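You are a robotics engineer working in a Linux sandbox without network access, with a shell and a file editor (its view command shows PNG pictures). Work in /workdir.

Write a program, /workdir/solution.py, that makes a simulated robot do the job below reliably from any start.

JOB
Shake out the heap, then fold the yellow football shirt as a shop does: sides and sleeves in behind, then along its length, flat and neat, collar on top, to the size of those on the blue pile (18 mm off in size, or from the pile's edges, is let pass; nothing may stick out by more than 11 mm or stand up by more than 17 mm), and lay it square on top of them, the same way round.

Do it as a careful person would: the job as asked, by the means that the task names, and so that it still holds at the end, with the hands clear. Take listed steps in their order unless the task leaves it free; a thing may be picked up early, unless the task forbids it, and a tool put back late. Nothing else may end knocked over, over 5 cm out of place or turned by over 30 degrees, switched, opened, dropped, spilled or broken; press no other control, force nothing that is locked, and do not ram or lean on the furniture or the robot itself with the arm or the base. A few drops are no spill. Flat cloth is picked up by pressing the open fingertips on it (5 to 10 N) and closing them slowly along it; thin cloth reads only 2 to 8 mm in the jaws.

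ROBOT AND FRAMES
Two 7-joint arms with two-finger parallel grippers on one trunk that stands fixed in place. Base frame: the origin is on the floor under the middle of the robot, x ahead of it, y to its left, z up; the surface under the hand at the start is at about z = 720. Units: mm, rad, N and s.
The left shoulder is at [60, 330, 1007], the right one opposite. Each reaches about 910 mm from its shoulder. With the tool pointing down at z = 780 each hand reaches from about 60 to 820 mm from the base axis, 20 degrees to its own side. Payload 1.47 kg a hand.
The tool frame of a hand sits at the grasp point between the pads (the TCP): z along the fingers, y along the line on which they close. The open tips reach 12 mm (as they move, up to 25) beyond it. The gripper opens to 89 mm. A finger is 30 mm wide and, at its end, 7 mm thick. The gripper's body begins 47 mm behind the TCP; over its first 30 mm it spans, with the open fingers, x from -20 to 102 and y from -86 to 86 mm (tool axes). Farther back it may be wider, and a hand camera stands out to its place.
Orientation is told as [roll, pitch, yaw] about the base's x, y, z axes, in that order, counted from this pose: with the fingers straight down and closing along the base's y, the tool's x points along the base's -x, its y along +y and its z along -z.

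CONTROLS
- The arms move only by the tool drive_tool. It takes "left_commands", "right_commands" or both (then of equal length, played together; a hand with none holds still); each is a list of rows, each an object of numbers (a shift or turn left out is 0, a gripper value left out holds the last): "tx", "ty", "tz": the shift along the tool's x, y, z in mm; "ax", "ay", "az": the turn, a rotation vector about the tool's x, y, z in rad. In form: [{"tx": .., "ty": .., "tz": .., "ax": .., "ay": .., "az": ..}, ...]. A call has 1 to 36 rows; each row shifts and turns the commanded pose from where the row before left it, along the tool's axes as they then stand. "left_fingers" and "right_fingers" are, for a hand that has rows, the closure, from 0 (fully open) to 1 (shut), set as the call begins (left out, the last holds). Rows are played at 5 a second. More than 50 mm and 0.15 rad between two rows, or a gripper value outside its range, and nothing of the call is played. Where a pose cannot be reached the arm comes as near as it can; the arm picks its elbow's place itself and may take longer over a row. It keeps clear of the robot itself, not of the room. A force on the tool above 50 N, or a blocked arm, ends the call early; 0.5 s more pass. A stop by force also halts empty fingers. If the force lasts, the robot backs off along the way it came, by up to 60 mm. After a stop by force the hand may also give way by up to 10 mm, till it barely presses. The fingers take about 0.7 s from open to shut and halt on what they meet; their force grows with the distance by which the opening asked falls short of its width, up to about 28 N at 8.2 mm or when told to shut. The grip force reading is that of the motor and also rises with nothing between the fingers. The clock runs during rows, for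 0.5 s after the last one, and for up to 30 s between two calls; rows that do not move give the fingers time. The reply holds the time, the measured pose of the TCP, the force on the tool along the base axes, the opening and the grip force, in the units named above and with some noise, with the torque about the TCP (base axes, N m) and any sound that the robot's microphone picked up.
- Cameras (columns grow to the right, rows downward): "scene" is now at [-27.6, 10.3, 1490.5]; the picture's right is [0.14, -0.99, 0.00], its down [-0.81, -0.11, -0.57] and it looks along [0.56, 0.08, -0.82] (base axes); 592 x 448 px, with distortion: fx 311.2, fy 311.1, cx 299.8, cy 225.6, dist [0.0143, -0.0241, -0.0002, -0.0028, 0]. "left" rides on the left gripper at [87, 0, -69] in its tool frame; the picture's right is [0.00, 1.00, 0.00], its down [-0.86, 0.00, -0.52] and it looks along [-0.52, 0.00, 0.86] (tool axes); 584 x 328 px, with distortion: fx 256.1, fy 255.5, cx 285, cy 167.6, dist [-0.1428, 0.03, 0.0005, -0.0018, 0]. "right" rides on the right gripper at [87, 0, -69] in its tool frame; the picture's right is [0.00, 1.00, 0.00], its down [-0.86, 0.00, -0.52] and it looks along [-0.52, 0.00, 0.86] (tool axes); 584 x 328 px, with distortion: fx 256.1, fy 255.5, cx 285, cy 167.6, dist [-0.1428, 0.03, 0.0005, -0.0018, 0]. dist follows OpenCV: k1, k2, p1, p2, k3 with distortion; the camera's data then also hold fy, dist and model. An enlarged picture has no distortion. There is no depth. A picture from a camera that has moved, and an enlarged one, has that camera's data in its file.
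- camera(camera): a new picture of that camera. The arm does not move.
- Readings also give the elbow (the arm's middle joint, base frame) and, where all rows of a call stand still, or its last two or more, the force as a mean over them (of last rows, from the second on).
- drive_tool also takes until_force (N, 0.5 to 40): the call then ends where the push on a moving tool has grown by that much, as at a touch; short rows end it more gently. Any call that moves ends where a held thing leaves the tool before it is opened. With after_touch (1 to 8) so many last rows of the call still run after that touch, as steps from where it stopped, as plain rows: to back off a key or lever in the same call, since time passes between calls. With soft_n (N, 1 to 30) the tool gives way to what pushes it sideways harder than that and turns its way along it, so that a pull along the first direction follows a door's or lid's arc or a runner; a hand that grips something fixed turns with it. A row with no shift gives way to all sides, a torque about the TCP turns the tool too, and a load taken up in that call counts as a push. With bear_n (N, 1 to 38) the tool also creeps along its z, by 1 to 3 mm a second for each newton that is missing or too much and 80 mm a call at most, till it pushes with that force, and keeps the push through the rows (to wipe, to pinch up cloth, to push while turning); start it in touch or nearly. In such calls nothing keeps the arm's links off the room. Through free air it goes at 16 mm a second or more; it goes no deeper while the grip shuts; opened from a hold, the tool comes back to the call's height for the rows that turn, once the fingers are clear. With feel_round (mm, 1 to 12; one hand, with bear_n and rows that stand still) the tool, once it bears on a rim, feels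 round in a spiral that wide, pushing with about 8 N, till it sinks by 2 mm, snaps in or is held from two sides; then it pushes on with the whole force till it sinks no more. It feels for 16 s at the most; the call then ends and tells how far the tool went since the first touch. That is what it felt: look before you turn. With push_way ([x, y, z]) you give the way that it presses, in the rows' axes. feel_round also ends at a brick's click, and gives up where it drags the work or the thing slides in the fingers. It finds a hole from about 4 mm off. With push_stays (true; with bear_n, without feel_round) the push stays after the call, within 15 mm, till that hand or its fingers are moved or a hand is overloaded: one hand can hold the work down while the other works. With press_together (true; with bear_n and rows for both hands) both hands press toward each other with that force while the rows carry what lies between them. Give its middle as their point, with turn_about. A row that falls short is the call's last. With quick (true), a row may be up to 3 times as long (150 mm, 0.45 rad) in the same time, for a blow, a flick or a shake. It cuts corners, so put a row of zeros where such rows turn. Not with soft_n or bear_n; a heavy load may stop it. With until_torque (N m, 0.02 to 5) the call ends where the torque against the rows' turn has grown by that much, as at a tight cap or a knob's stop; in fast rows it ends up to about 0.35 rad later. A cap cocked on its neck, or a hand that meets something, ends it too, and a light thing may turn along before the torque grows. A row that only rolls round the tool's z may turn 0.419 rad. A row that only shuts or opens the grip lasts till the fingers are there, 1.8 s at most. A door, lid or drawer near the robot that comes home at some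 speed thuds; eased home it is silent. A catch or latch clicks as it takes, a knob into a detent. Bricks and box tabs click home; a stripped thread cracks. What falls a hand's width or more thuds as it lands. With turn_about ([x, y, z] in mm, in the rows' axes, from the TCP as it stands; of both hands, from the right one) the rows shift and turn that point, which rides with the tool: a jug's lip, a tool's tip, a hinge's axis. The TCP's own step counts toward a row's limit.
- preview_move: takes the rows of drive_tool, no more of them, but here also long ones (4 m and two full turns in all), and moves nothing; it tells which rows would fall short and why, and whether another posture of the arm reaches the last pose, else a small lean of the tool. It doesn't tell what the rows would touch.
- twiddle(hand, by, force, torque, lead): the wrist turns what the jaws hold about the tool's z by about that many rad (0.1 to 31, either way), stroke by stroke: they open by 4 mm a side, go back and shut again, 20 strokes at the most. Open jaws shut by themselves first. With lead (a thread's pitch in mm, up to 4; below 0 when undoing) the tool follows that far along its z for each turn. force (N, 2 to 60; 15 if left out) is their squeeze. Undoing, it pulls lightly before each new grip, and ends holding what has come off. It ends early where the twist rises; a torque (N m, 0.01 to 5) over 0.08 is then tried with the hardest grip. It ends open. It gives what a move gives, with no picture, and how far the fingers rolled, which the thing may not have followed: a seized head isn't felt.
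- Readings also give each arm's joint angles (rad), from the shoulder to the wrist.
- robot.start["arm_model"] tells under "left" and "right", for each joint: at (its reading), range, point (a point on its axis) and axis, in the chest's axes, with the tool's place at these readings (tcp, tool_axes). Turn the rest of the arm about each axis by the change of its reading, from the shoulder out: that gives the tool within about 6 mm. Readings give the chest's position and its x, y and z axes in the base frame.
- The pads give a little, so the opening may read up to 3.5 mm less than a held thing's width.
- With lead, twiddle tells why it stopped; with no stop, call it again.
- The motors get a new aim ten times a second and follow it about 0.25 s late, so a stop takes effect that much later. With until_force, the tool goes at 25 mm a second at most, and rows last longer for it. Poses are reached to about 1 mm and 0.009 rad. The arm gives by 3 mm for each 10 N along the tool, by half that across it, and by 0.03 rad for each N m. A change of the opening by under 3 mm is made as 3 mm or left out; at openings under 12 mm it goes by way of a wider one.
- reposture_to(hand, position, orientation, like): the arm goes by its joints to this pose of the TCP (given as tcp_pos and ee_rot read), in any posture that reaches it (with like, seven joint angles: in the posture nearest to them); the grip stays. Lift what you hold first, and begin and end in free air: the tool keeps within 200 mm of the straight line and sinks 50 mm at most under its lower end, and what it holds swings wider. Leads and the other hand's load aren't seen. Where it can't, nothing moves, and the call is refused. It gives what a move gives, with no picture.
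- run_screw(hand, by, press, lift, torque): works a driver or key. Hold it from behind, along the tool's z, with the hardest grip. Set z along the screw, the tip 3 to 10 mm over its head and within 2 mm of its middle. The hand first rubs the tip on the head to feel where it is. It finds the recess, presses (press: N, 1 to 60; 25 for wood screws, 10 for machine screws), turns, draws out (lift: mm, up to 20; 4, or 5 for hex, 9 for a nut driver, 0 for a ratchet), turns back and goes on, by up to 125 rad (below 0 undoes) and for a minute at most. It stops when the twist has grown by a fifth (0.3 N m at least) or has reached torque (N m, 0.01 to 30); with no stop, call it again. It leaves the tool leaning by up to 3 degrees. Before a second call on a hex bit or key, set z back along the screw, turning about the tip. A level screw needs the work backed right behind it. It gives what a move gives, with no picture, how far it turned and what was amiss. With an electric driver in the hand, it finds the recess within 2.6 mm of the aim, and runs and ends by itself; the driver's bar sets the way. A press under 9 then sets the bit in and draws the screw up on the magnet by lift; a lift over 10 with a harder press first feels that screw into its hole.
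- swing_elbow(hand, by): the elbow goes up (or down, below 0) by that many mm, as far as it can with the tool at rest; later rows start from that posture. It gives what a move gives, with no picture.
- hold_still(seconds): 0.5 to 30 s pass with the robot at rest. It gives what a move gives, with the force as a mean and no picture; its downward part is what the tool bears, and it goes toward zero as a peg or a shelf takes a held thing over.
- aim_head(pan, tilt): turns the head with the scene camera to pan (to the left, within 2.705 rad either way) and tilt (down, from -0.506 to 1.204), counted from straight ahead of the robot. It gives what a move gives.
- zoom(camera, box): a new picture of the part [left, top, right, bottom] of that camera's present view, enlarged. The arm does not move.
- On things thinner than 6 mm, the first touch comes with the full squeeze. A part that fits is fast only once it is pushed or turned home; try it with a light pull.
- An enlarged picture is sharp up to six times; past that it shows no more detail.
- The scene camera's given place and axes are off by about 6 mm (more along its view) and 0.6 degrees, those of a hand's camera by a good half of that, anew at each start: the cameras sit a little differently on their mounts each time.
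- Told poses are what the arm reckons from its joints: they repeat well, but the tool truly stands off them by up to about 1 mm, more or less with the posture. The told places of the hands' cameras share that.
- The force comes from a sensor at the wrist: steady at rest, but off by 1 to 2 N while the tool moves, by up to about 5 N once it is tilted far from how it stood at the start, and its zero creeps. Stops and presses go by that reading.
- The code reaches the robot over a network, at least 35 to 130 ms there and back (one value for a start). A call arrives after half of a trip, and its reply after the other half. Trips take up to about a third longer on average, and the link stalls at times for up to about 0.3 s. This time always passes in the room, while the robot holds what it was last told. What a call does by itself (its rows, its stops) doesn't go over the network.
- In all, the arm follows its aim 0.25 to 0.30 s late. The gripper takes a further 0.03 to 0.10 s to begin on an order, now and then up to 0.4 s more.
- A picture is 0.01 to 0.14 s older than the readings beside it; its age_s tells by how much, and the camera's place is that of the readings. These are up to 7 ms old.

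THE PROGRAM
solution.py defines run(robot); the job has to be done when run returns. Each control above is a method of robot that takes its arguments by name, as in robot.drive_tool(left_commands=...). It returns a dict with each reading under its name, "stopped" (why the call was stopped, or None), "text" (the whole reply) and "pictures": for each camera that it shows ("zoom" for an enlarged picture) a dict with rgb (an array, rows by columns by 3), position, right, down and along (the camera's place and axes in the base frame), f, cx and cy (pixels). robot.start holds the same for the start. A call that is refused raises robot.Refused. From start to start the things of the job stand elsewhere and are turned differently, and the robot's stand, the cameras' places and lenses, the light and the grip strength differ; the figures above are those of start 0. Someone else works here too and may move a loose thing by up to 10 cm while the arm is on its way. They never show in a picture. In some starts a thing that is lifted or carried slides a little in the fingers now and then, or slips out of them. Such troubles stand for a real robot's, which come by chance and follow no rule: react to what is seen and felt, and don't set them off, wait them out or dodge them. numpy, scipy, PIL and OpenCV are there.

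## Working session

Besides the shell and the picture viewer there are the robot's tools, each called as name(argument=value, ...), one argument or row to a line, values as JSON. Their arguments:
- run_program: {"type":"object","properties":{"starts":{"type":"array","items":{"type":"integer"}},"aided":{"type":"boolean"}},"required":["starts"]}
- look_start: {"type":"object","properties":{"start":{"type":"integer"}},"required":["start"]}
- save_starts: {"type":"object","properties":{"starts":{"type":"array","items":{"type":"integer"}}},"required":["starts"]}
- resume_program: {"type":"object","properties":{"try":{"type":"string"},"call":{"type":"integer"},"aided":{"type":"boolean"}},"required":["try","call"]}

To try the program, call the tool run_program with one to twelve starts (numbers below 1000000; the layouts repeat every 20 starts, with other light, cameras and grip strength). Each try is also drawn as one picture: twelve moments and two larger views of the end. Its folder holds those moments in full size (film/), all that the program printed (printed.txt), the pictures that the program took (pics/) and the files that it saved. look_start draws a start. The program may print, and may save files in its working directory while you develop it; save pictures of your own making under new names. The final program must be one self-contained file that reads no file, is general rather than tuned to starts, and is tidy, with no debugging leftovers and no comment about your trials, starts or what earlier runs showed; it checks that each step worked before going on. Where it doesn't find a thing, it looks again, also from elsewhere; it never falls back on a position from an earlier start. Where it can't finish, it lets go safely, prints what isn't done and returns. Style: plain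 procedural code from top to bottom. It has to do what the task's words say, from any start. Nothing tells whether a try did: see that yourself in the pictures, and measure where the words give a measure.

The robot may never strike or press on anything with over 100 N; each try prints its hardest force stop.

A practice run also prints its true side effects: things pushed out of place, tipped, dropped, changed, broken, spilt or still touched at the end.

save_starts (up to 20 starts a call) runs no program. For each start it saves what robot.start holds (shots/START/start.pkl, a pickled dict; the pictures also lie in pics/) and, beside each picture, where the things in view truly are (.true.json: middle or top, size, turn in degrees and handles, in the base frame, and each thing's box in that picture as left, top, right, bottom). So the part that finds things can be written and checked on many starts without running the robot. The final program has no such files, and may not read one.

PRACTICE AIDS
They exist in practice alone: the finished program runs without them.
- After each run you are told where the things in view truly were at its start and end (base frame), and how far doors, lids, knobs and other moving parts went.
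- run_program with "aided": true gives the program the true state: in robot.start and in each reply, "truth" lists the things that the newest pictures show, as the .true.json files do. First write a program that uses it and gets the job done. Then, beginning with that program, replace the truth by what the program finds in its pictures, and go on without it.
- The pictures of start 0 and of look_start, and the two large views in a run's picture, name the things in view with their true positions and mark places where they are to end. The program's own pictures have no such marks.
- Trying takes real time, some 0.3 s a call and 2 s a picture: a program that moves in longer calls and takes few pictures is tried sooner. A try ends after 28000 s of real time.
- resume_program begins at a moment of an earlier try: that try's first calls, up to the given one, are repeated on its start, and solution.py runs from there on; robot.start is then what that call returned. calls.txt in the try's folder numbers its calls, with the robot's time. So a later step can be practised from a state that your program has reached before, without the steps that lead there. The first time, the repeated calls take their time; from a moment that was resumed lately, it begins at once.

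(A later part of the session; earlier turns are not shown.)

View /tmp/s.png

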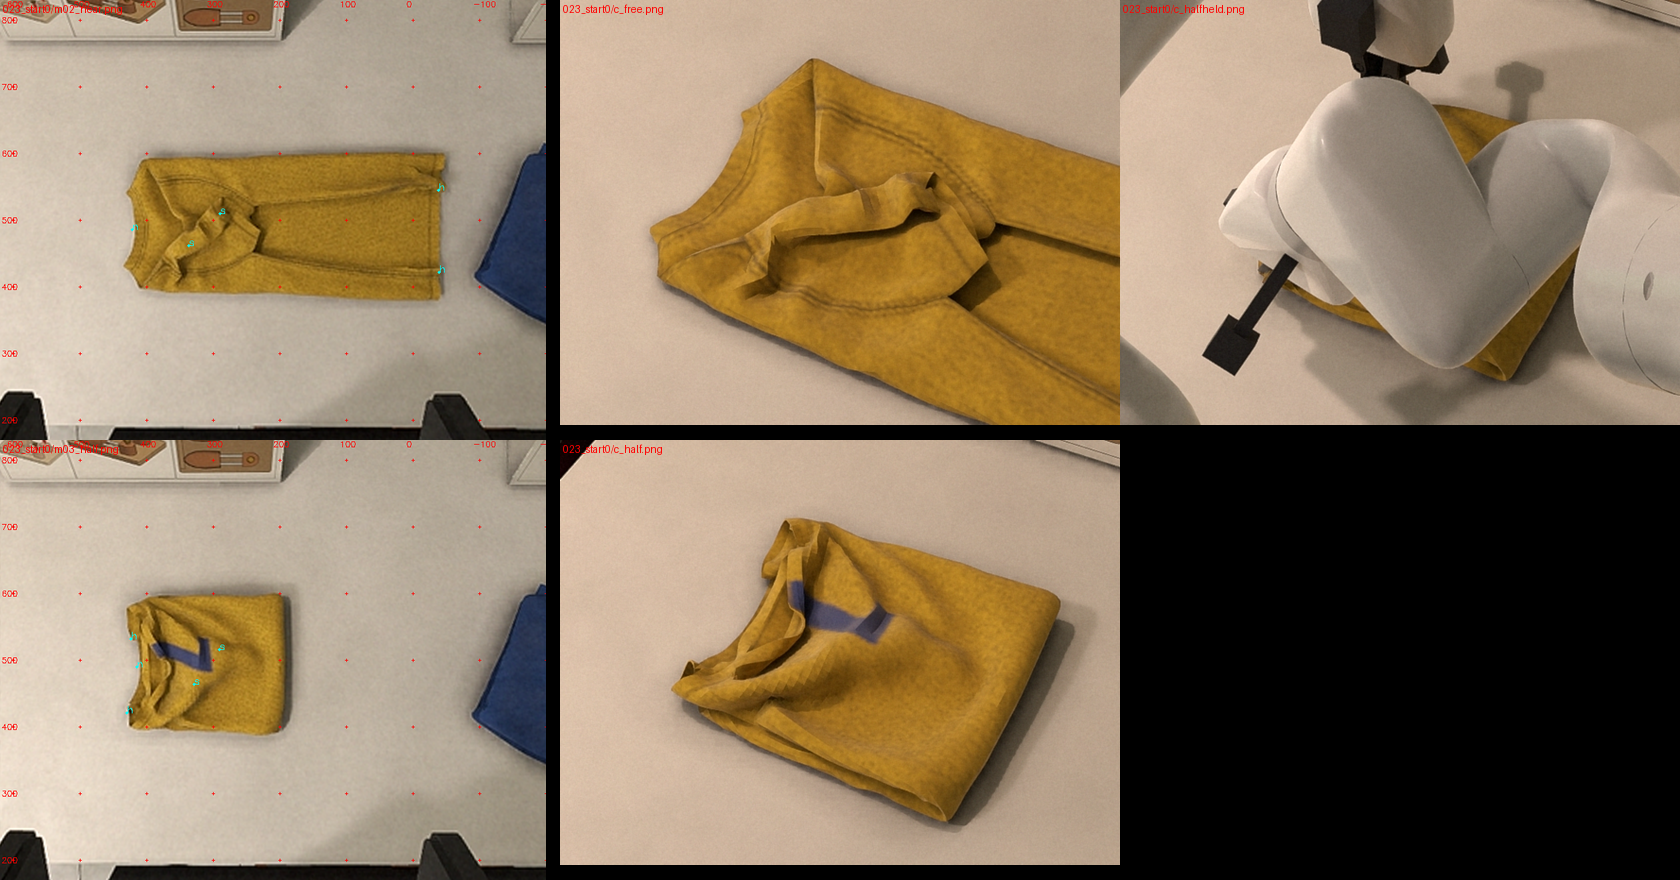

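```bash
cd /workdir; ls; ls dev; cat dev/base.py; cat dev/dbg.py
```

```text
dev
pics
runs
shots
solution.py
start0
back.py
base.py
dbg.py
e1.py
e10.py
e11.py
e12.py
e13.py
e14.py
e15.py
e16.py
e17.py
e2.py
e3.py
e4.py
e5.py
e6.py
e7.py
e8.py
e9.py
kin.py
mock.py
prim.py
sheet.py
show.sh
util.py
import cv2
import numpy as np
from scipy import ndimage
from scipy.spatial.transform import Rotation as Rot

HANDS = ("left", "right")
SHOULDER = {"left": np.array([60.0, 330.0, 1007.0]), "right": np.array([60.0, -330.0, 1007.0])}
DOWN = np.diag([-1.0, 1.0, -1.0])
SIDE = {"left": 1.0, "right": -1.0}
TABLE = 720.0
S = {}


def unit(v):
    v = np.asarray(v, float)
    return v / max(np.linalg.norm(v), 1e-9)


def call(name, **args):
    r = getattr(S["robot"], name)(**args)
    if "left_tcp_pos" in r:
        S["last"] = r
    dbg_call(name, args, r)  #DBG
    return r


def tcp(h):
    return np.array(S["last"][h + "_tcp_pos"], float)


def frame(h):
    return Rot.from_euler("xyz", S["last"][h + "_ee_rot"]).as_matrix() @ DOWN


def aim(h):
    """The pose that the hand was last told to take, as far as it is known."""
    p, R = S["aim"].get(h, (tcp(h), frame(h)))
    return (p, R) if np.linalg.norm(p - tcp(h)) < 12 else (tcp(h), frame(h))


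def upright(yaw):
    return Rot.from_euler("z", yaw).as_matrix() @ DOWN


def wrist_reach(h, p, R):
    """Distance from the shoulder to the wrist joint with the tool at this pose."""
    z = R[:, 2]
    v = p - 247.0 * z - SHOULDER[h]
    along = v @ z
    return np.hypot(along, np.linalg.norm(v - along * z) - 76.0)


def leaned(h, p, yaw, axis=None):
    """The tool pointing down, leaning outward just as far as the arm needs to reach p."""
    out = unit((p - SHOULDER[h]) * [1, 1, 0])
    hinge = np.array([out[1], -out[0], 0.0])
    if axis is not None:
        hinge = np.array([axis[0], axis[1], 0.0]) * (1 if axis @ hinge[:2] >= 0 else -1)
    angles = np.arange(0, 1.6, 0.02) * (1 if wrist_reach(h, p, upright(yaw)) > 400 else -0.5)
    poses = Rot.from_rotvec(np.outer(angles, hinge)).as_matrix() @ upright(yaw)
    excess = np.array([max(abs(wrist_reach(h, p, R) - 400) - 215, 0) for R in poses])
    return poses[np.argmin(excess)]


def play(paths, fingers=None, **options):
    """Drives the hands along equally long lists of poses, one row for each pose."""
    n = len(next(iter(paths.values())))
    for i in range(0, n, 36):
        args = {}
        for h, path in paths.items():
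            p, R = aim(h)
            rows = []
            for q, Q in path[i:i + 36]:
                step = (*(R.T @ (q - p)), *Rot.from_matrix(R.T @ Q).as_rotvec())
                rows.append(dict(zip(("tx", "ty", "tz", "ax", "ay", "az"), map(float, step))))
                p, R = q, Q
            args[h + "_commands"] = rows
            if fingers and h in fingers:
                args[h + "_fingers"] = float(fingers[h])
        r = call("drive_tool", **args, **options)
        for h, path in paths.items():
            S["aim"][h] = path[i:i + 36][-1]
            if r["stopped"] or "bear_n" in options or "out of reach" in r["text"]:
                del S["aim"][h]
        if r["stopped"]:
            break
    return r


def split(h, R):
    """Splits an orientation into the yaw (unwrapped near the planned one) and the lean."""
    z = R[:, 2]
    hinge = np.cross([0, 0, -1.0], z)
    lean = unit(hinge) * np.arctan2(np.linalg.norm(hinge), -z[2])
    flat = Rot.from_rotvec(-lean).as_matrix() @ R @ DOWN
    yaw = np.arctan2(flat[1, 0], flat[0, 0])
    return S["yaw"][h] + (yaw - S["yaw"][h] + np.pi) % (2 * np.pi) - np.pi, lean


def move(*legs, step=45.0, turn=None, fingers=None, **options):
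    """Each leg maps a hand to (place, yaw, lean); yaw None is kept, lean None is chosen by reach."""
    quick = step > 49
    turn = turn or (0.3 if quick else 0.13)
    now = {h: (aim(h)[0], *split(h, aim(h)[1])) for leg in legs for h in leg}
    paths = {h: [] for h in now}
    for leg in legs:
        goal = dict(now)
        for h, g in leg.items():
            p, yaw, lean = (*g, None, None)[:3]
            p = np.array(p, float)
            yaw = now[h][1] if yaw is None else yaw
            S["yaw"][h] = yaw
            goal[h] = (p, yaw, split(h, leaned(h, p, yaw))[1] if lean is None else np.array(lean, float))
        n = 1
        for h in now:
            (p, a, u), (q, b, v) = now[h], goal[h]
            n = max(n, int(np.ceil(np.linalg.norm(q - p) / step - 1e-6)),
                    int(np.ceil((abs(b - a) + np.linalg.norm(v - u)) / turn - 1e-6)))
        for h in now:
            for k in range(1, n + 1):
                p, yaw, lean = (a + (b - a) * k / n for a, b in zip(now[h], goal[h]))
                paths[h].append((p, Rot.from_rotvec(lean).as_matrix() @ upright(yaw)))
        now = goal
    if quick:
        options["quick"] = True
    return play(paths, fingers, **options)


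def stay(hands, rows=1, fingers=None, **options):
    return play({h: [aim(h)] * rows for h in hands}, fingers, **options)


def project(pic, points):
    d = np.asarray(points, float) - pic["position"]
    z = np.maximum(d @ pic["along"], 1.0)
    x, y = np.clip(d @ pic["right"] / z, -2, 2), np.clip(d @ pic["down"] / z, -2, 2)
    if pic.get("dist") is not None:
        k1, k2, p1, p2, k3 = pic["dist"]
        r2 = x * x + y * y
        k = 1 + r2 * (k1 + r2 * (k2 + r2 * k3))
        x, y = x * k + 2 * p1 * x * y + p2 * (r2 + 2 * x * x), y * k + p1 * (r2 + 2 * y * y) + 2 * p2 * x * y
    return np.stack([pic["f"] * x + pic["cx"], pic.get("fy", pic["f"]) * y + pic["cy"]], -1)


CELL, X_TOP, Y_TOP, ROWS, COLS = 2.0, 900.0, 720.0, 400, 660


def to_table(rc):
    return np.array([X_TOP, Y_TOP]) - CELL * np.asarray(rc, float)


def to_cell(xy):
    return (np.array([X_TOP, Y_TOP]) - np.asarray(xy, float)) / CELL


GRID = to_table(np.stack(np.mgrid[:ROWS, :COLS], -1))


def top_view(pic, z):
    uv = project(pic, np.dstack([GRID, np.full((ROWS, COLS), z)])).astype(np.float32)
    return cv2.remap(pic["rgb"], uv[..., 0], uv[..., 1], cv2.INTER_LINEAR)


def yellow(rgb):
    r, g, b = cv2.split(cv2.GaussianBlur(rgb, (0, 0), 0.8).astype(np.float32))
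    return (b < 0.52 * g) & (g > 0.58 * r) & (g < 1.1 * r) & (r > 25)


def largest(mask):
    labels, n = ndimage.label(mask)
    if n == 0:
        return mask
    return labels == 1 + np.argmax(np.bincount(labels.ravel())[1:])


def shirt_mask(view):
    return ndimage.binary_fill_holes(largest(ndimage.binary_opening(yellow(view))))

import time, json
from PIL import Image
T0 = time.time()
LOG = open('log.txt', 'w')
def log(*a):
    with np.printoptions(precision=2, suppress=True, linewidth=200):
        print(*a, file=LOG, flush=True)
def dbg_call(name, args, r):
    S['n'] = S.get('n', 0) + 1
    if 'left_tcp_pos' not in r:
        log('  #%d' % S['n'], name, args); 
    else:
        a = {k: (len(v) if 'commands' in k else v) for k, v in args.items()}
        log('  #%d t=%.1f r=%.0f' % (S['n'], r['time'], time.time() - T0), name, a, 'STOP ' + r['stopped'][:110] if r['stopped'] else '')
        for h in HANDS:
            if h + '_commands' in args or args.get('hand') == h:
                log('       ', h[0], r[h + '_tcp_pos'], r[h + '_ee_rot'], 'F', r[h + '_ft_force'], 'o', r[h + '_opening'], 'q', r[h + '_joint angles'], 'e', r[h + '_elbow'])
        extra = [l for l in r['text'].split('\n') if not l.startswith(('time', 'left_', 'right_', 'chest', 'head', 'left joints', 'right joints', 'taken', 'stopped'))]
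        if extra: log('        TEXT', extra)
        if 'out of reach' in r['text'] or 'blocked' in (r['stopped'] or ''): print('call', S['n'], extra, r['stopped']); S['bad'] = S.get('bad', 0) + 1
        if S.get('bad', 0) > 3: raise RuntimeError('too many')
    for t in r.get('truth', []) or []:
        if 'yellow' in t['name'] and name in ('camera', 'zoom'):
            S['truth'] = t
            log('        truth', t['own_corners'], 'neck', t['neck'], 'open', t['lies_open'], 'top', t['top_z'])
def dbg_save(tag, view, mask=None, pts=(), polys=()):
    S['k'] = S.get('k', 0) + 1
    Image.fromarray(view).save('v%02d_%s.png' % (S['k'], tag))
    im = np.ascontiguousarray(view.copy())
    if mask is not None:
        cs, _ = cv2.findContours(mask.astype(np.uint8), cv2.RETR_EXTERNAL, cv2.CHAIN_APPROX_NONE)
        cv2.drawContours(im, cs, -1, (0, 255, 0), 1)
    for poly in polys:
        cv2.polylines(im, [np.round(to_cell(np.array(poly)[:, :2])[:, ::-1]).astype(np.int32)], True, (255, 0, 255), 1)
    for p in pts:
        r, c = to_cell(p[:2]); cv2.drawMarker(im, (int(c), int(r)), (255, 0, 0), cv2.MARKER_CROSS, 10, 2)
    if 'truth' in S:
        for nm, p in zip(('h', 'h', 's', 's', 'n'), S['truth']['own_corners'] + [S['truth']['neck']]):
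            r, c = to_cell(p[:2]); cv2.circle(im, (int(c), int(r)), 2, (0, 255, 255), -1); cv2.putText(im, nm, (int(c) + 3, int(r)), 0, 0.5, (0, 255, 255), 1)
    Image.fromarray(im).save('m%02d_%s.png' % (S['k'], tag))
    log('saved', S['k'], tag)
def begin(robot):
    S.update(robot=robot, last=robot.start, aim={}, yaw={h: 2.7*SIDE[h] for h in HANDS})
    if 'left_tcp_pos' not in robot.start: call('hold_still', seconds=0.5)
    for h in HANDS:
        y = split(h, frame(h))[0]
        S['yaw'][h] = y

def dbg_fine(tag,pic,z,pts=(),polys=(),x1=830,x0=170,y1=620,y0=-200):
    S['k'] = S.get('k', 0) + 1
    X,Y=np.meshgrid(np.arange(x1,x0,-1.0),np.arange(y1,y0,-1.0),indexing='ij')
    uv=project(pic,np.dstack([X,Y,np.full_like(X,z)])).astype(np.float32)
    im=cv2.remap(pic['rgb'],uv[...,0],uv[...,1],cv2.INTER_CUBIC)
    Image.fromarray(top_view(pic,z)).save('v%02d_%s.png' % (S['k'], tag))
    px=lambda p:(int(round(y1-p[1])),int(round(x1-p[0])))
    for x in range(200,x1,100):
        cv2.putText(im,str(x),(2,x1-x+4),0,0.4,(255,0,0),1)
        for y in range(-500,y1,100):
            cv2.drawMarker(im,px((x,y)),(255,0,0),cv2.MARKER_CROSS,5,1); cv2.putText(im,str(y),(y1-y-10,10),0,0.4,(255,0,0),1)
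    for poly in polys: cv2.polylines(im,[np.array([px(p) for p in poly],np.int32)],True,(255,0,255),1)
    for p in pts: cv2.drawMarker(im,px(p),(0,0,255),cv2.MARKER_TILTED_CROSS,8,2)
    if 'truth' in S:
        for nm, p in zip(('h', 'h', 's', 's', 'n'), S['truth']['own_corners'] + [S['truth']['neck']]):
            cv2.circle(im, px(p), 2, (0, 255, 255), -1); cv2.putText(im, nm, px(p), 0, 0.5, (0, 255, 255), 1)
    Image.fromarray(im).save('m%02d_%s.png' % (S['k'], tag))
    log('saved', S['k'], tag)

def closeup(tag,h,target,size,cam=None):
    cam=cam or h
    pic=call('camera',camera=cam)['pictures'][cam]
    u,v=project(pic,np.array(target,float)); d=(np.array(target)-pic['position'])@pic['along']
    H,W=pic['rgb'].shape[:2]
    w=min(size*pic['f']/d/2,W/2); hh=w*H/W
    u=np.clip(u,w,W-w); v=np.clip(v,hh,H-hh)
    z=call('zoom',camera=cam,box=[int(u-w),int(v-hh),int(u+w),int(v+hh)])['pictures']['zoom']
    Image.fromarray(z['rgb']).save('c_%s.png'%tag)
```

```bash
cd /workdir/dev; cat prim.py; cat back.py; cat e17.py; cat show.sh
```

```text
PARK={'left':([300,560,1100],-1.57),'right':([380,-230,1080],-1.57)}
TIP=747.0
def shot(tag, z=724, box=(120,10,470,260), pts=(), polys=()):
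    pic=call('zoom',camera='left',box=list(box))['pictures']['zoom']
    view=top_view(pic,z); mask=shirt_mask(view)
    dbg_fine(tag,pic,z,pts,polys)
    return view,mask
def look(tag='look',z=724,**k):
    move({h:([tcp(h)[0],tcp(h)[1],max(tcp(h)[2],860)],) for h in HANDS},{'left':([470,270,1330],np.pi,[0,-0.35,0]),'right':PARK['right']},step=110)
    stay(['left'],1,{'left':0})
    return shot(tag,z,**k)
def jaw_yaw(h,d):
    yaw=np.arctan2(d[1],d[0])-np.pi/2
    if h in S.get('pref',{}): return S['pref'][h]+(yaw-S['pref'][h]+np.pi/2)%np.pi-np.pi/2
    return SIDE[h]*((SIDE[h]*yaw-0.5)%np.pi+0.5)
def at_tip(h,p,yaw,lean=None,axis=None):
    """Goal for a hand whose shut fingertips are to be at p."""
    p=np.array(p,float)
    if lean is None: lean=split(h,leaned(h,p+[0,0,25],yaw,axis))[1]
    z=Rot.from_rotvec(lean).apply([0,0,-1.0])
    return (p-26*z,yaw,lean)
BITE=0.72
def pinch(spots,closure=0.65,z=TABLE,force=6):
    goal={h:at_tip(h,[*p,z+6],jaw_yaw(h,d),axis=unit(d)) for h,(p,d) in spots.items()}
    up=lambda k:{h:(g[0]+[0,0,k],*g[1:]) for h,g in goal.items()}
    move(up(130),up(50),step=110,fingers={h:closure for h in spots})
    move(goal)
    stay(spots,3,bear_n=force)
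    stay(spots,2,{h:1 for h in spots},bear_n=force)
def tips(h):
    return tcp(h)+26*frame(h)[:,2]
def release(hands,closure=0.7):
    stay(hands,1,{h:closure for h in hands})
    move({h:(tcp(h)-80*frame(h)[:,2],None,split(h,frame(h))[1]) for h in hands},step=40)
def preview(*legs):
    args={}
    for h in legs[0]:
        p,R=aim(h); rows=[]
        for leg in legs:
            q,yaw,lean=(*leg[h],None)[:3]; q=np.array(q,float)
            Q=leaned(h,q,yaw) if lean is None else Rot.from_rotvec(lean).as_matrix()@upright(yaw)
            rows.append(dict(zip(("tx", "ty", "tz", "ax", "ay", "az"), map(float, (*(R.T @ (q - p)), *Rot.from_matrix(R.T @ Q).as_rotvec()))))); p,R=q,Q
        args[h+'_commands']=rows
    if hasattr(S['robot'],'preview_move'): return S['robot'].preview_move(**args)['text'][:500]
def fold_over(grips,o,n,lift=0.8,end=18,step=14,tilt=0.0):
    """Carries the pinched points across the line through o with normal n (pointing to the side they go to)."""
    legs=[]
    start={h:tips(h) for h in grips}
    lean0={h:split(h,frame(h))[1] for h in grips}
    hinge=np.array([n[1],-n[0],0.])
    for a in np.linspace(0,np.pi,9)[1:]:
        leg={}
        for h in grips:
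            r=(o-start[h][:2])@n
            p=np.r_[start[h][:2]+n*r*(1-np.cos(a)),TABLE+lift*r*np.sin(a)+end*a/np.pi]
            leg[h]=at_tip(h,p,S['yaw'][h],lean0[h]*(1-a/np.pi)-hinge*tilt*a/np.pi)
        legs.append(leg)
    move(*legs,step=step*2)
def across(a): return np.array([a[1],-a[0]])
def spot(pose,u,v): return pose[0]+u*across(pose[1])+v*pose[1]
def truth_pose():
    c=np.array(S['truth']['own_corners'])[:,:2]; O=c[:2].mean(0)
    return O,unit(np.array(S['truth']['neck'][:2])-O),c
def fold_to(goal,lift=0.8,end=14,step=25):
    start={h:tips(h) for h in goal}
    legs=[]
    for a in np.linspace(0,np.pi,9)[1:]:
        leg={}
        for h in goal:
            d=goal[h]-start[h][:2]; r=np.linalg.norm(d)/2
            leg[h]=at_tip(h,np.r_[start[h][:2]+d*(1-np.cos(a))/2,TABLE+max(lift*r,30)*np.sin(a)+end[h]*a/np.pi],S['yaw'][h])
        legs.append(leg)
    move(*legs,step=step)
def strip_pose(mask):
    P=GRID[mask].astype(np.float32); (c,wh,ang)=cv2.minAreaRect(P)
    a=np.array([np.cos(np.radians(ang)),np.sin(np.radians(ang))])
    if abs(a[1])<0.7: a=across(a)
    a=a*np.sign(a[1]); u=P@across(a); v=P@a
    log('strip',np.ptp(u)+2,np.ptp(v)+2,a,c)
    return (across(a)*(u.min()+u.max())/2+a*v.min(),a),np.ptp(u)+2,np.ptp(v)+2
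def extreme(P, d):
    k = P @ unit(d)
    return P[k > k.max() - 2.5].mean(0)


def local(pose, P):
    return (P - pose[0]) @ across(pose[1]), (P - pose[0]) @ pose[1]


def sides(pose, P, spans):
    """The least and the greatest offset of the cloth at each distance from the hem."""
    u, v = local(pose, P)
    rows = [u[np.abs(v - s) < 4] for s in spans]
    return np.array([(r.min() - 1, r.max() + 1) if len(r) else (0, 0) for r in rows])


def body_pose(P, a):
    """Middle of the hem and direction of the collar, from the straight sides of the body."""
    spans = np.arange(40, 221, 10)
    for _ in range(4):
        b = across(a)
        pose = (b * np.median(P @ b) + a * np.percentile(P @ a, 1), a)
        slope, shift = np.polyfit(spans, sides(pose, P, spans).mean(1), 1)
        pose = (pose[0] + shift * b, unit(a + slope * b))
        a = pose[1]
    u, v = local(pose, P)
    hem = np.median([v[np.abs(u - s) < 4].min(initial=99) for s in range(-80, 81, 10)]) - 1
    return spot(pose, 0, hem), a


def neck(pose, P):
    u, v = local(pose, P)
    top = v[np.abs(u) < 110].max() + 1
    return sides(pose, P, [top - 14])[0].mean(), top


def fold_side(s, P, pose, line):
    """Folds one side and its sleeve in; line holds the fold's offsets at the hem and at the shoulder."""
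    b = across(pose[1])
    tip = np.array(local(pose, extreme(P, s * b + 0.2 * pose[1])))
    edge = sides(pose, P, [15, 20, 25])[:, (s + 1) // 2].mean()
    log('fold', s, 'tip', tip, 'edge', edge, 'line', line)
    pinch({'left': (spot(pose, tip[0] - s * 10, tip[1]), b), 'right': (spot(pose, edge - s * 9, 18), b)}, BITE)
    fold_to({'left': spot(pose, 2 * line[1] - tip[0] + s * 0, tip[1] - 3), 'right': spot(pose, 2 * line[0] - edge + s * 26, 18)},
            end={'left': 16 if s > 0 else 24, 'right': 14})
    release(HANDS, 0.7)


def fold_half(P, pose):
    a = pose[1]
    n, top = neck(pose, P)
    S['pref'] = {'left': np.pi, 'right': 0.0}
    pinch({h: (spot(pose, SIDE[h] * 85, 10), a) for h in HANDS}, 0.65)
    log('half', n, top, {h: S['last'][h + '_opening'] for h in HANDS})
    fold_to({h: spot(pose, SIDE[h] * 85 + n, top - 40) for h in HANDS}, lift=0.85, end={h: 28 for h in HANDS}, step=30)
    closeup('halfheld', 'left', [490, 330, 730], 420, 'scene')
    release(HANDS, 0.65)
    S['pref'] = {}
def run(robot):
    begin(robot)
    view,mask=shot('far',726); P=GRID[mask]
    pose=body_pose(P,np.array([0,1.])); far=sides(pose,P,[30,60,380,410])[:,1]; log(pose,far,neck(pose,P))
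    fold_side(-1,P,pose,(far[:2].mean()-212,far[2:].mean()-218))
    view,mask=look('near',728); P=GRID[mask]
    pose=body_pose(P,pose[1]); log(pose,sides(pose,P,np.arange(20,460,40)).T,neck(pose,P))
    closeup('free','left',[490,330,730],350,'scene')
    move({'right':([380,-100,1000],0.0)},step=100)
    fold_half(P,pose)
    view,mask=look('half',735); P=GRID[mask]; strip_pose(mask)
    closeup('half','left',[490,330,730],420,'scene')
#!/bin/bash
R=../runs/$1; grep -hE "truth|^[^ s]|^ \[|TEXT|STOP" $R/log.txt | uniq | sed 's/np.float64//g; s/array//g; s/\([0-9]\.[0-9][0-9]\)[0-9]*/\1/g' | cut -c1-230
```

```bash
cd /workdir/dev; cat e3.py; echo ------; cat e14.py; echo -----; cat e5.py
```

```text
PARK={'left':([300,560,1100],-1.57),'right':([380,-230,1080],-1.57)}
def look():
    move({'left':([tcp('left')[0],tcp('left')[1],max(tcp('left')[2],880)],)},{'left':([470,270,1330],np.pi,[0,-0.35,0]),'right':PARK['right']},step=110,fingers={'left':0})
    pic=call('camera',camera='left')['pictures']['left']
    view=top_view(pic,TABLE+4)
    return view,shirt_mask(view)
def jaw_yaw(h,d):
    yaw=np.arctan2(d[1],d[0])-np.pi/2
    return SIDE[h]*((SIDE[h]*yaw-0.5)%np.pi+0.5)
def pinch(spots,closure=0.55):
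    up={h:([*p,max(tcp(h)[2]-200,860)],jaw_yaw(h,d)) for h,(p,d) in spots.items()}
    lean={h:split(h,leaned(h,np.array([*p,750.]),jaw_yaw(h,d),unit(d)))[1] for h,(p,d) in spots.items()}
    move(up,{h:([*p,800],None,lean[h]) for h,(p,d) in spots.items()},step=110,fingers={h:closure for h in spots})
    move({h:([*p,754],None,lean[h]) for h,(p,d) in spots.items()})
    stay(spots,4,bear_n=6)
    stay(spots,2,{h:1 for h in spots},bear_n=6)
def tip(mask,d):
    P=GRID[mask]; k=P@d
    t=P[k>k.max()-3].mean(0)
    near=P[np.linalg.norm(P-t,axis=1)<50]
    inward=unit(near.mean(0)-t)
    return t,inward
def lay(h):
    p=tcp(h)
    move({h:([p[0],p[1],900],)},{h:([450,90,1250],)},{h:([450,90,1420],)},step=90)
    move({h:([450,90,1330],)},{h:([450,560,790],)},step=60)
def release(hands):
    stay(hands,1,{h:0.4 for h in hands})
    move({h:(tcp(h)+[0,0,120],) for h in hands},step=60)
def run(robot):
    begin(robot)
    view,mask=look()
    P=GRID[mask]; c=P.mean(0)
    t,inw=tip(mask,unit(P[np.argmax(np.linalg.norm(P-c,axis=1))]-c))
    dbg_save('heap',view,mask,[t])
    pinch({'left':(t+inw*15,inw)})
    lay('left'); release(['left'])
    view,mask=look()
    t,inw=tip(mask,np.array([0,-1.])); dbg_save('lay1',view,mask,[t])
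    pinch({'left':(t+inw*15,inw)})
    lay('left'); release(['left'])
    view,mask=look()
    t,inw=tip(mask,np.array([0,-1.])); u,inu=tip(mask,np.array([0,1.])); dbg_save('lay2',view,mask,[t,u])
    pinch({'right':(t+inw*15,inw),'left':(u+inu*15,inu)})
    w=np.linalg.norm(tcp('left')-tcp('right'))
    both=lambda x,z,w:{'left':([x,250+w/2,z],),'right':([x,250-w/2,z],)}
    move({h:(tcp(h)+[0,0,150],) for h in HANDS},both(500,1250,w),step=60)
    for k in range(12):
        w+=20
        move(both(500,1250,w))
        f=S['last']['right_ft_force'][1]-S['last']['left_ft_force'][1]
        log('w',w,f)
        if f>5: break
    call('aim_head',pan=0.42,tilt=0.7)
    call('camera',camera='scene')
    w-=20
    move(both(300,1200,w),both(700,790,w),step=60)
    release(HANDS)
    view,mask=look(); dbg_save('fling',view,mask)
------
def run(robot):
    begin(robot)
    w=370
    def P(x,z,a=0.0,y=170):
        d=np.array([-np.sin(a),np.cos(a),0])*w/2
        return {h:(np.array([x,y,z])+SIDE[h]*d,SIDE[h]*np.pi/2+a) for h in HANDS}
    a=-0.2
    move(P(260,1290,a,225),P(260,1230,a,225),P(640,800,a,225),P(665,760,a,225),step=45)
    release(HANDS)
    look('laid')
    O,a,c=truth_pose(); e=unit(c[0]-c[1]); e=e*np.sign(e[0]); a=np.array([-e[1],e[0]]); pose=(O,a)
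    S['pref']={'left':np.pi,'right':-np.pi}
    pinch({h:(spot(pose,SIDE[h]*152,10),a) for h in HANDS})
    pose=(np.array([495.,-35]),np.array([0,1.]))
    move({h:at_tip(h,tips(h)+[0,-10,20],S['yaw'][h]) for h in HANDS},{h:at_tip(h,[*spot(pose,SIDE[h]*153,25),740],SIDE[h]*np.pi) for h in HANDS},{h:at_tip(h,[*spot(pose,SIDE[h]*153,15),728],SIDE[h]*np.pi) for h in HANDS},step=18)
    release(HANDS)
    S['pref']={}
    look('flat')
    O,a,c=truth_pose(); pose=(O,a); b=across(a)
    for s in (1,-1):
        grip={'left':(222,325) if s>0 else (225,312),'right':(156,18)}
        pinch({h:(spot(pose,s*u,v),b) for h,(u,v) in grip.items()})
        fold_to({h:spot(pose,s*(2*108-u+12),v) for h,(u,v) in grip.items()})
        release(HANDS,0.55)
        view,mask=look('side',728)
    strip_pose(mask)
-----
def run(robot):
    begin(robot)
    if hasattr(robot,'preview_move'):
      for x,y in ((300,330),(280,330),(260,330),(240,330),(220,330),(240,400)):
        p,R=aim('left'); rows=[]
        for q,Q in ((np.array([400,y,900.]),upright(np.pi/2)),(np.array([x,y,800.]),upright(np.pi/2)),(np.array([x,y,747.]),upright(np.pi/2))):
            rows.append(dict(zip(("tx", "ty", "tz", "ax", "ay", "az"), map(float, (*(R.T @ (q - p)), *Rot.from_matrix(R.T @ Q).as_rotvec()))))); p,R=q,Q
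        log(x,y,robot.preview_move(left_commands=rows)['text'][:300])
    B=np.array([272.,352]); D=np.array([322.,8])
    pinch({'right':(D,np.array([1.,0])),'left':(B,np.array([1.0,0.0]))},0.65)
    w=370
    def P(x,z,a=0.0,y=170):
        d=np.array([-np.sin(a),np.cos(a),0])*w/2
        return {h:(np.array([x,y,z])+SIDE[h]*d,SIDE[h]*np.pi/2+a) for h in HANDS}
    move({h:(tcp(h)+[30,0,100],) for h in HANDS},P(480,1290),step=60)
    move(P(480,1200),P(480,1200),P(480,1290),P(480,1290),P(480,1200),P(480,1200),P(480,1290),step=100)
    call('aim_head',pan=0.3,tilt=0.75)
    call('camera',camera='scene')
    a=-0.25
    move(P(260,1290,a,150),P(260,1230,a,150),P(660,800,a,150),P(695,760,a,150),step=45)
    release(HANDS)
    view,mask=look(); dbg_save('flat',view,mask)
    call('zoom',camera='left',box=[130,20,440,260])
```

```bash
cd /workdir; ls runs; ls runs/023_start0; cat runs/023_start0/calls.txt | tail -40; cat shots/0/pics/000_scene.true.json | head -80
```

```text
002_start1
003_start0
004_start0
004_start1
004_start3
004_start5
005_start0
005_start1
005_start11
005_start2
005_start3
005_start4
005_start5
005_start6
006_start0
006_start1
006_start11
006_start2
006_start3
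006_start4
006_start5
006_start6
007_start0
008_start0
009_start0
010_start0
011_start0
012_start0
013_start0
014_start0
015_start0
016_start0
017_start0
018_start0
019_start0
020_start0
021_start0
022_start0
023_start0
c_free.png
c_half.png
c_halfheld.png
calls.txt
film
film.png
log.txt
m01_far.png
m02_near.png
m03_half.png
pics
printed.txt
solution.py
v01_far.png
v02_near.png
v03_half.png
82 164.6 s drive_tool
83 165.8 s aim_head
84 165.9 s zoom
85 169.1 s drive_tool
86 170.9 s drive_tool
87 172.8 s drive_tool
88 178.6 s drive_tool
89 182.5 s drive_tool
90 183.8 s drive_tool
91 185.6 s drive_tool
92 188.1 s drive_tool
93 189.4 s drive_tool
94 189.5 s zoom
95 193.7 s drive_tool
96 194.7 s drive_tool
97 196.0 s drive_tool
98 201.8 s drive_tool
99 206.9 s drive_tool
100 208.0 s drive_tool
101 209.1 s drive_tool
102 211.3 s drive_tool
103 212.9 s drive_tool
104 213.0 s zoom
105 213.9 s camera
106 214.1 s zoom
107 216.2 s drive_tool
108 218.1 s drive_tool
109 219.2 s drive_tool
110 220.4 s drive_tool
111 226.3 s drive_tool
112 231.9 s drive_tool
113 232.1 s camera
114 232.2 s zoom
115 233.9 s drive_tool
116 235.8 s drive_tool
117 238.9 s drive_tool
118 240.9 s drive_tool
119 241.1 s zoom
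120 242.0 s camera
121 242.2 s zoom
{"time_s": 0.0, "things": [{"name": "yellow football shirt", "centre": [451.0, 50.0, 755.0], "corners": [[560.0, -18.0, 724.0], [480.0, 150.0, 726.0], [353.0, 116.0, 730.0], [413.0, -35.0, 730.0]], "top_z": 848.0, "own_corners": [[532.0, 45.0, 722.0], [456.0, 27.0, 721.0], [434.0, 148.0, 721.0], [512.0, -23.0, 723.0]], "lies_open": 0.17, "neck": [360.0, 103.0, 721.0], "box": [271, 207, 342, 268]}, {"name": "folded blue shirt", "centre": [477.0, -218.0, 751.0], "size": [215.0, 244.0, 21.0], "yaw": -115.0, "tilt": 0, "foot_top_z": [741.0, 761.0], "box": [359, 200, 450, 283]}, {"name": "folded blue shirt", "centre": [471.0, -220.0, 730.0], "size": [215.0, 244.0, 21.0], "yaw": -118.0, "tilt": 0, "foot_top_z": [718.0, 742.0], "box": [358, 236, 450, 290]}]}
```

View /workdir/start0/pics/000_scene.png

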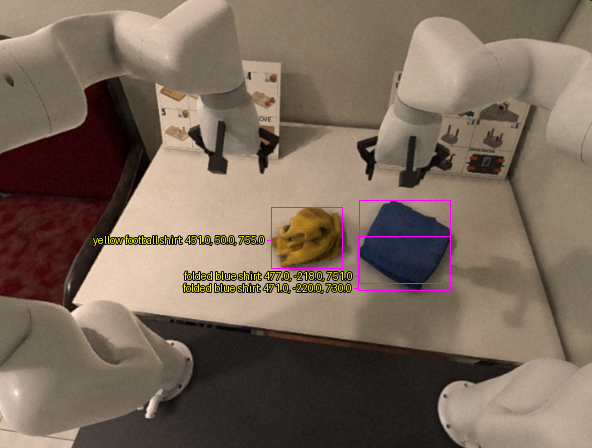

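```bash
cd /workdir/dev; cat sheet.py; R=../runs/023_start0; python3 sheet.py 2 800 640 $R/m02_near.png $R/m03_half.png $R/c_free.png $R/c_half.png; cat mock.py
```

```text
import sys,glob
from PIL import Image, ImageDraw
def sheet(files,out,cols=3,w=592,h=448):
    rows=(len(files)+cols-1)//cols
    W=Image.new('RGB',(w*cols,h*rows))
    for i,f in enumerate(files):
        im=Image.open(f).convert('RGB'); k=min(w/im.width,h/im.height)
        im=im.resize((int(im.width*k),int(im.height*k)),Image.LANCZOS)
        ImageDraw.Draw(im).text((3,3),'/'.join(f.split('/')[-3:]).replace('pics/','').replace('runs/',''),fill=(255,0,0))
        W.paste(im,((i%cols)*w,(i//cols)*h))
    W.save(out)
if __name__=='__main__':
    cols=int(sys.argv[1]); w=int(sys.argv[2]); h=int(sys.argv[3])
    sheet(sys.argv[4:],'/tmp/s.png',cols,w,h)
"""Kinematic stand-in for the robot: checks row limits and joint limits, renders a flat picture of the table."""
import sys, os, copy, pickle, importlib.util
import numpy as np, cv2
from PIL import Image
from scipy.spatial.transform import Rotation as Rot
import kin
class Refused(Exception): pass
def jac(h,q):
    m=kin.D['arm_model'][h]; R=np.eye(3); t=np.zeros(3); P=[];A=[]
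    for i in range(7):
        p=np.array(m['point'][i]); a=np.array(m['axis'][i]); a=a/np.linalg.norm(a)
        P.append(R@p+t); A.append(R@a)
        Q=kin.rotm(a,q[i]-m['at'][i]); t=t+R@(p-Q@p); R=R@Q
    e=R@np.array(m['tcp'])+t
    J=np.array([np.r_[np.cross(a,e-p),200*a] for p,a in zip(P,A)]).T
    E=Rot.from_matrix(R@np.array(m['tool_axes']).T).as_matrix()
    return e+[0,0,1007],E,J,np.array(P)+[0,0,1007]
class Robot:
    Refused=Refused
    def __init__(s,start,tex):
        s.start=pickle.load(open(f'/workdir/shots/{start}/start.pkl','rb'))
        s.q={h:np.array(s.start[h+'_joint angles']) for h in ('left','right')}
        s.cmd={h:jac(h,s.q[h])[:2] for h in s.q}; s.open={h:88.8 for h in s.q}; s.t=0; s.tex=tex; s.k=0; s.n=0
        s.head=s.start['head pan, tilt']
    def read(s,text=''):
        r={'time':s.t,'stopped':None,'text':text,'pictures':{},'head pan, tilt':s.head}
        for h in s.q:
            p,R,_,P=jac(h,s.q[h])
            r[h+'_tcp_pos']=np.round(p,1).tolist(); r[h+'_ee_rot']=np.round(Rot.from_matrix(R@kin.DOWN).as_euler('xyz'),3).tolist()
            r[h+'_ft_force']=[0,0,0.];r[h+'_mean force']=[0,0,0.]; r[h+'_opening']=s.open[h]; r[h+'_gripper_force']=0.
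            r[h+'_joint angles']=np.round(s.q[h],2).tolist(); r[h+'_elbow']=np.round(P[3]).tolist()
        return r
    def solve(s,h,p,R):
        q=s.q[h].copy(); rg=np.array(kin.D['arm_model'][h]['range'])
        for it in range(25):
            e,E,J,P=jac(h,q); err=np.r_[p-e,200*Rot.from_matrix(R@E.T).as_rotvec()]
            if np.linalg.norm(err)<0.2: break
            q=np.clip(q+J.T@np.linalg.solve(J@J.T+20*np.eye(6),err),rg[:,0],rg[:,1])
        dq=np.abs(q-s.q[h]).max(); s.q[h]=q
        msg=''
        if np.linalg.norm(err)>3: msg+=f' {h} SHORT {np.linalg.norm(err):.0f} at {np.round(p)} q {np.round(q,2)}'
        if h=='right' and P[2:,1].min()<-480: msg+=f' right arm near WALL {np.round(P[2:,1].min())}'
        if dq>0.6: msg+=f' {h} FAST joint {dq:.2f} at {np.round(p)}'
        return msg
    def drive_tool(s,quick=False,**a):
        s.n+=1; n=0; out=''
        for h in s.q:
            rows=a.get(h+'_commands')
            if not rows: continue
            n=len(rows); assert n<=36
            if h+'_fingers' in a:
                assert 0<=a[h+'_fingers']<=1
                s.open[h]=max(4.0,88.8*(1-a[h+'_fingers']))
            p,R=s.cmd[h]; first=''
            for r in rows:
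                t=np.array([r.get(k,0) for k in('tx','ty','tz')]); w=np.array([r.get(k,0) for k in('ax','ay','az')])
                k=3 if quick else 1
                if np.linalg.norm(t)>50*k or np.linalg.norm(w)>0.15*k: raise Refused(f'row too long {t} {w}')
                p=p+R@t; R=R@Rot.from_rotvec(w).as_matrix()
                m=s.solve(h,p,R); first=first or m
            out+=first
            s.cmd[h]=jac(h,s.q[h])[:2] if first else (p,R)
        s.t+=0.2*n+0.6
        if out: print('call',s.n,out)
        r=s.read()
        if 'bear_n' in a:
            for h in s.q: r[h+'_ft_force']=[0,0,a['bear_n']]
        return r
    def reposture_to(s,hand,position,orientation,like=None):
        s.n+=1; R=Rot.from_euler('xyz',orientation).as_matrix()@kin.DOWN
        q,e=kin.ik(hand,np.array(position,float),R,np.array(like if like is not None else s.q[hand]))
        if e>2: raise Refused('unreachable')
        s.q[hand]=q; s.cmd[hand]=jac(hand,q)[:2]; s.t+=2
        return s.read()
    def hold_still(s,seconds): s.n+=1; s.t+=seconds; return s.read()
    def swing_elbow(s,hand,by): s.n+=1; return s.read()
    def aim_head(s,pan,tilt): s.n+=1; s.t+=1; return s.read()
    def picture(s,camera):
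        pic=dict(s.start['pictures'][camera]); H,W=pic['rgb'].shape[:2]
        if camera!='scene':
            p,R=jac(camera,s.q[camera])[:2]
            pic.update(position=p+R@[87,0,-69],right=R@[0,1,0],down=R@[-.856,0,-.517],along=R@[-.517,0,.856])
        pic['dist']=np.zeros(5)
        return pic,H,W
    def render(s,pic,H,W):
        v,u=np.mgrid[:H,:W]
        d=pic['along']+((u-pic['cx'])/pic['f'])[...,None]*pic['right']+((v-pic['cy'])/pic.get('fy',pic['f']))[...,None]*pic['down']
        P=pic['position']+d*((724-pic['position'][2])/np.minimum(d[...,2],-1e-3))[...,None]
        tex=s.tex[min(max(s.k-1,0),len(s.tex)-1)]; c=2.0*400/tex.shape[0]
        pic['rgb']=cv2.remap(tex,((720-P[...,1])/c).astype(np.float32),((900-P[...,0])/c).astype(np.float32),cv2.INTER_LINEAR,borderValue=(150,150,150))
        return pic
    def camera(s,camera):
        s.n+=1; s.k+=1
        return {'stopped':None,'text':'taken','pictures':{camera:s.render(*s.picture(camera))}}
    def zoom(s,camera,box):
        s.n+=1; pic,H,W=s.picture(camera); l,t,r,b=box
        assert 0<=l<r<=W and 0<=t<b<=H,box
        k=min(W/(r-l),H/(b-t))
        pic.update(f=pic['f']*k,cx=(pic['cx']-(l+r)/2)*k+W/2,cy=(pic['cy']-(t+b)/2)*k+H/2); pic.pop('fy'); pic.pop('dist')
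        return {'stopped':None,'text':'taken','pictures':{'zoom':s.render(pic,H,W)}}
if __name__=='__main__':
    tex=[np.array(Image.open(f).convert('RGB')) for f in sys.argv[2:]]
    os.system('rm -rf /tmp/mock; mkdir -p /tmp/mock'); os.chdir('/tmp/mock')
    spec=importlib.util.spec_from_file_location('sol','/workdir/solution.py'); m=importlib.util.module_from_spec(spec); spec.loader.exec_module(m)
    r=Robot(int(sys.argv[1]),tex); m.run(r); print('done',r.n,'calls',round(r.t),'s')
```

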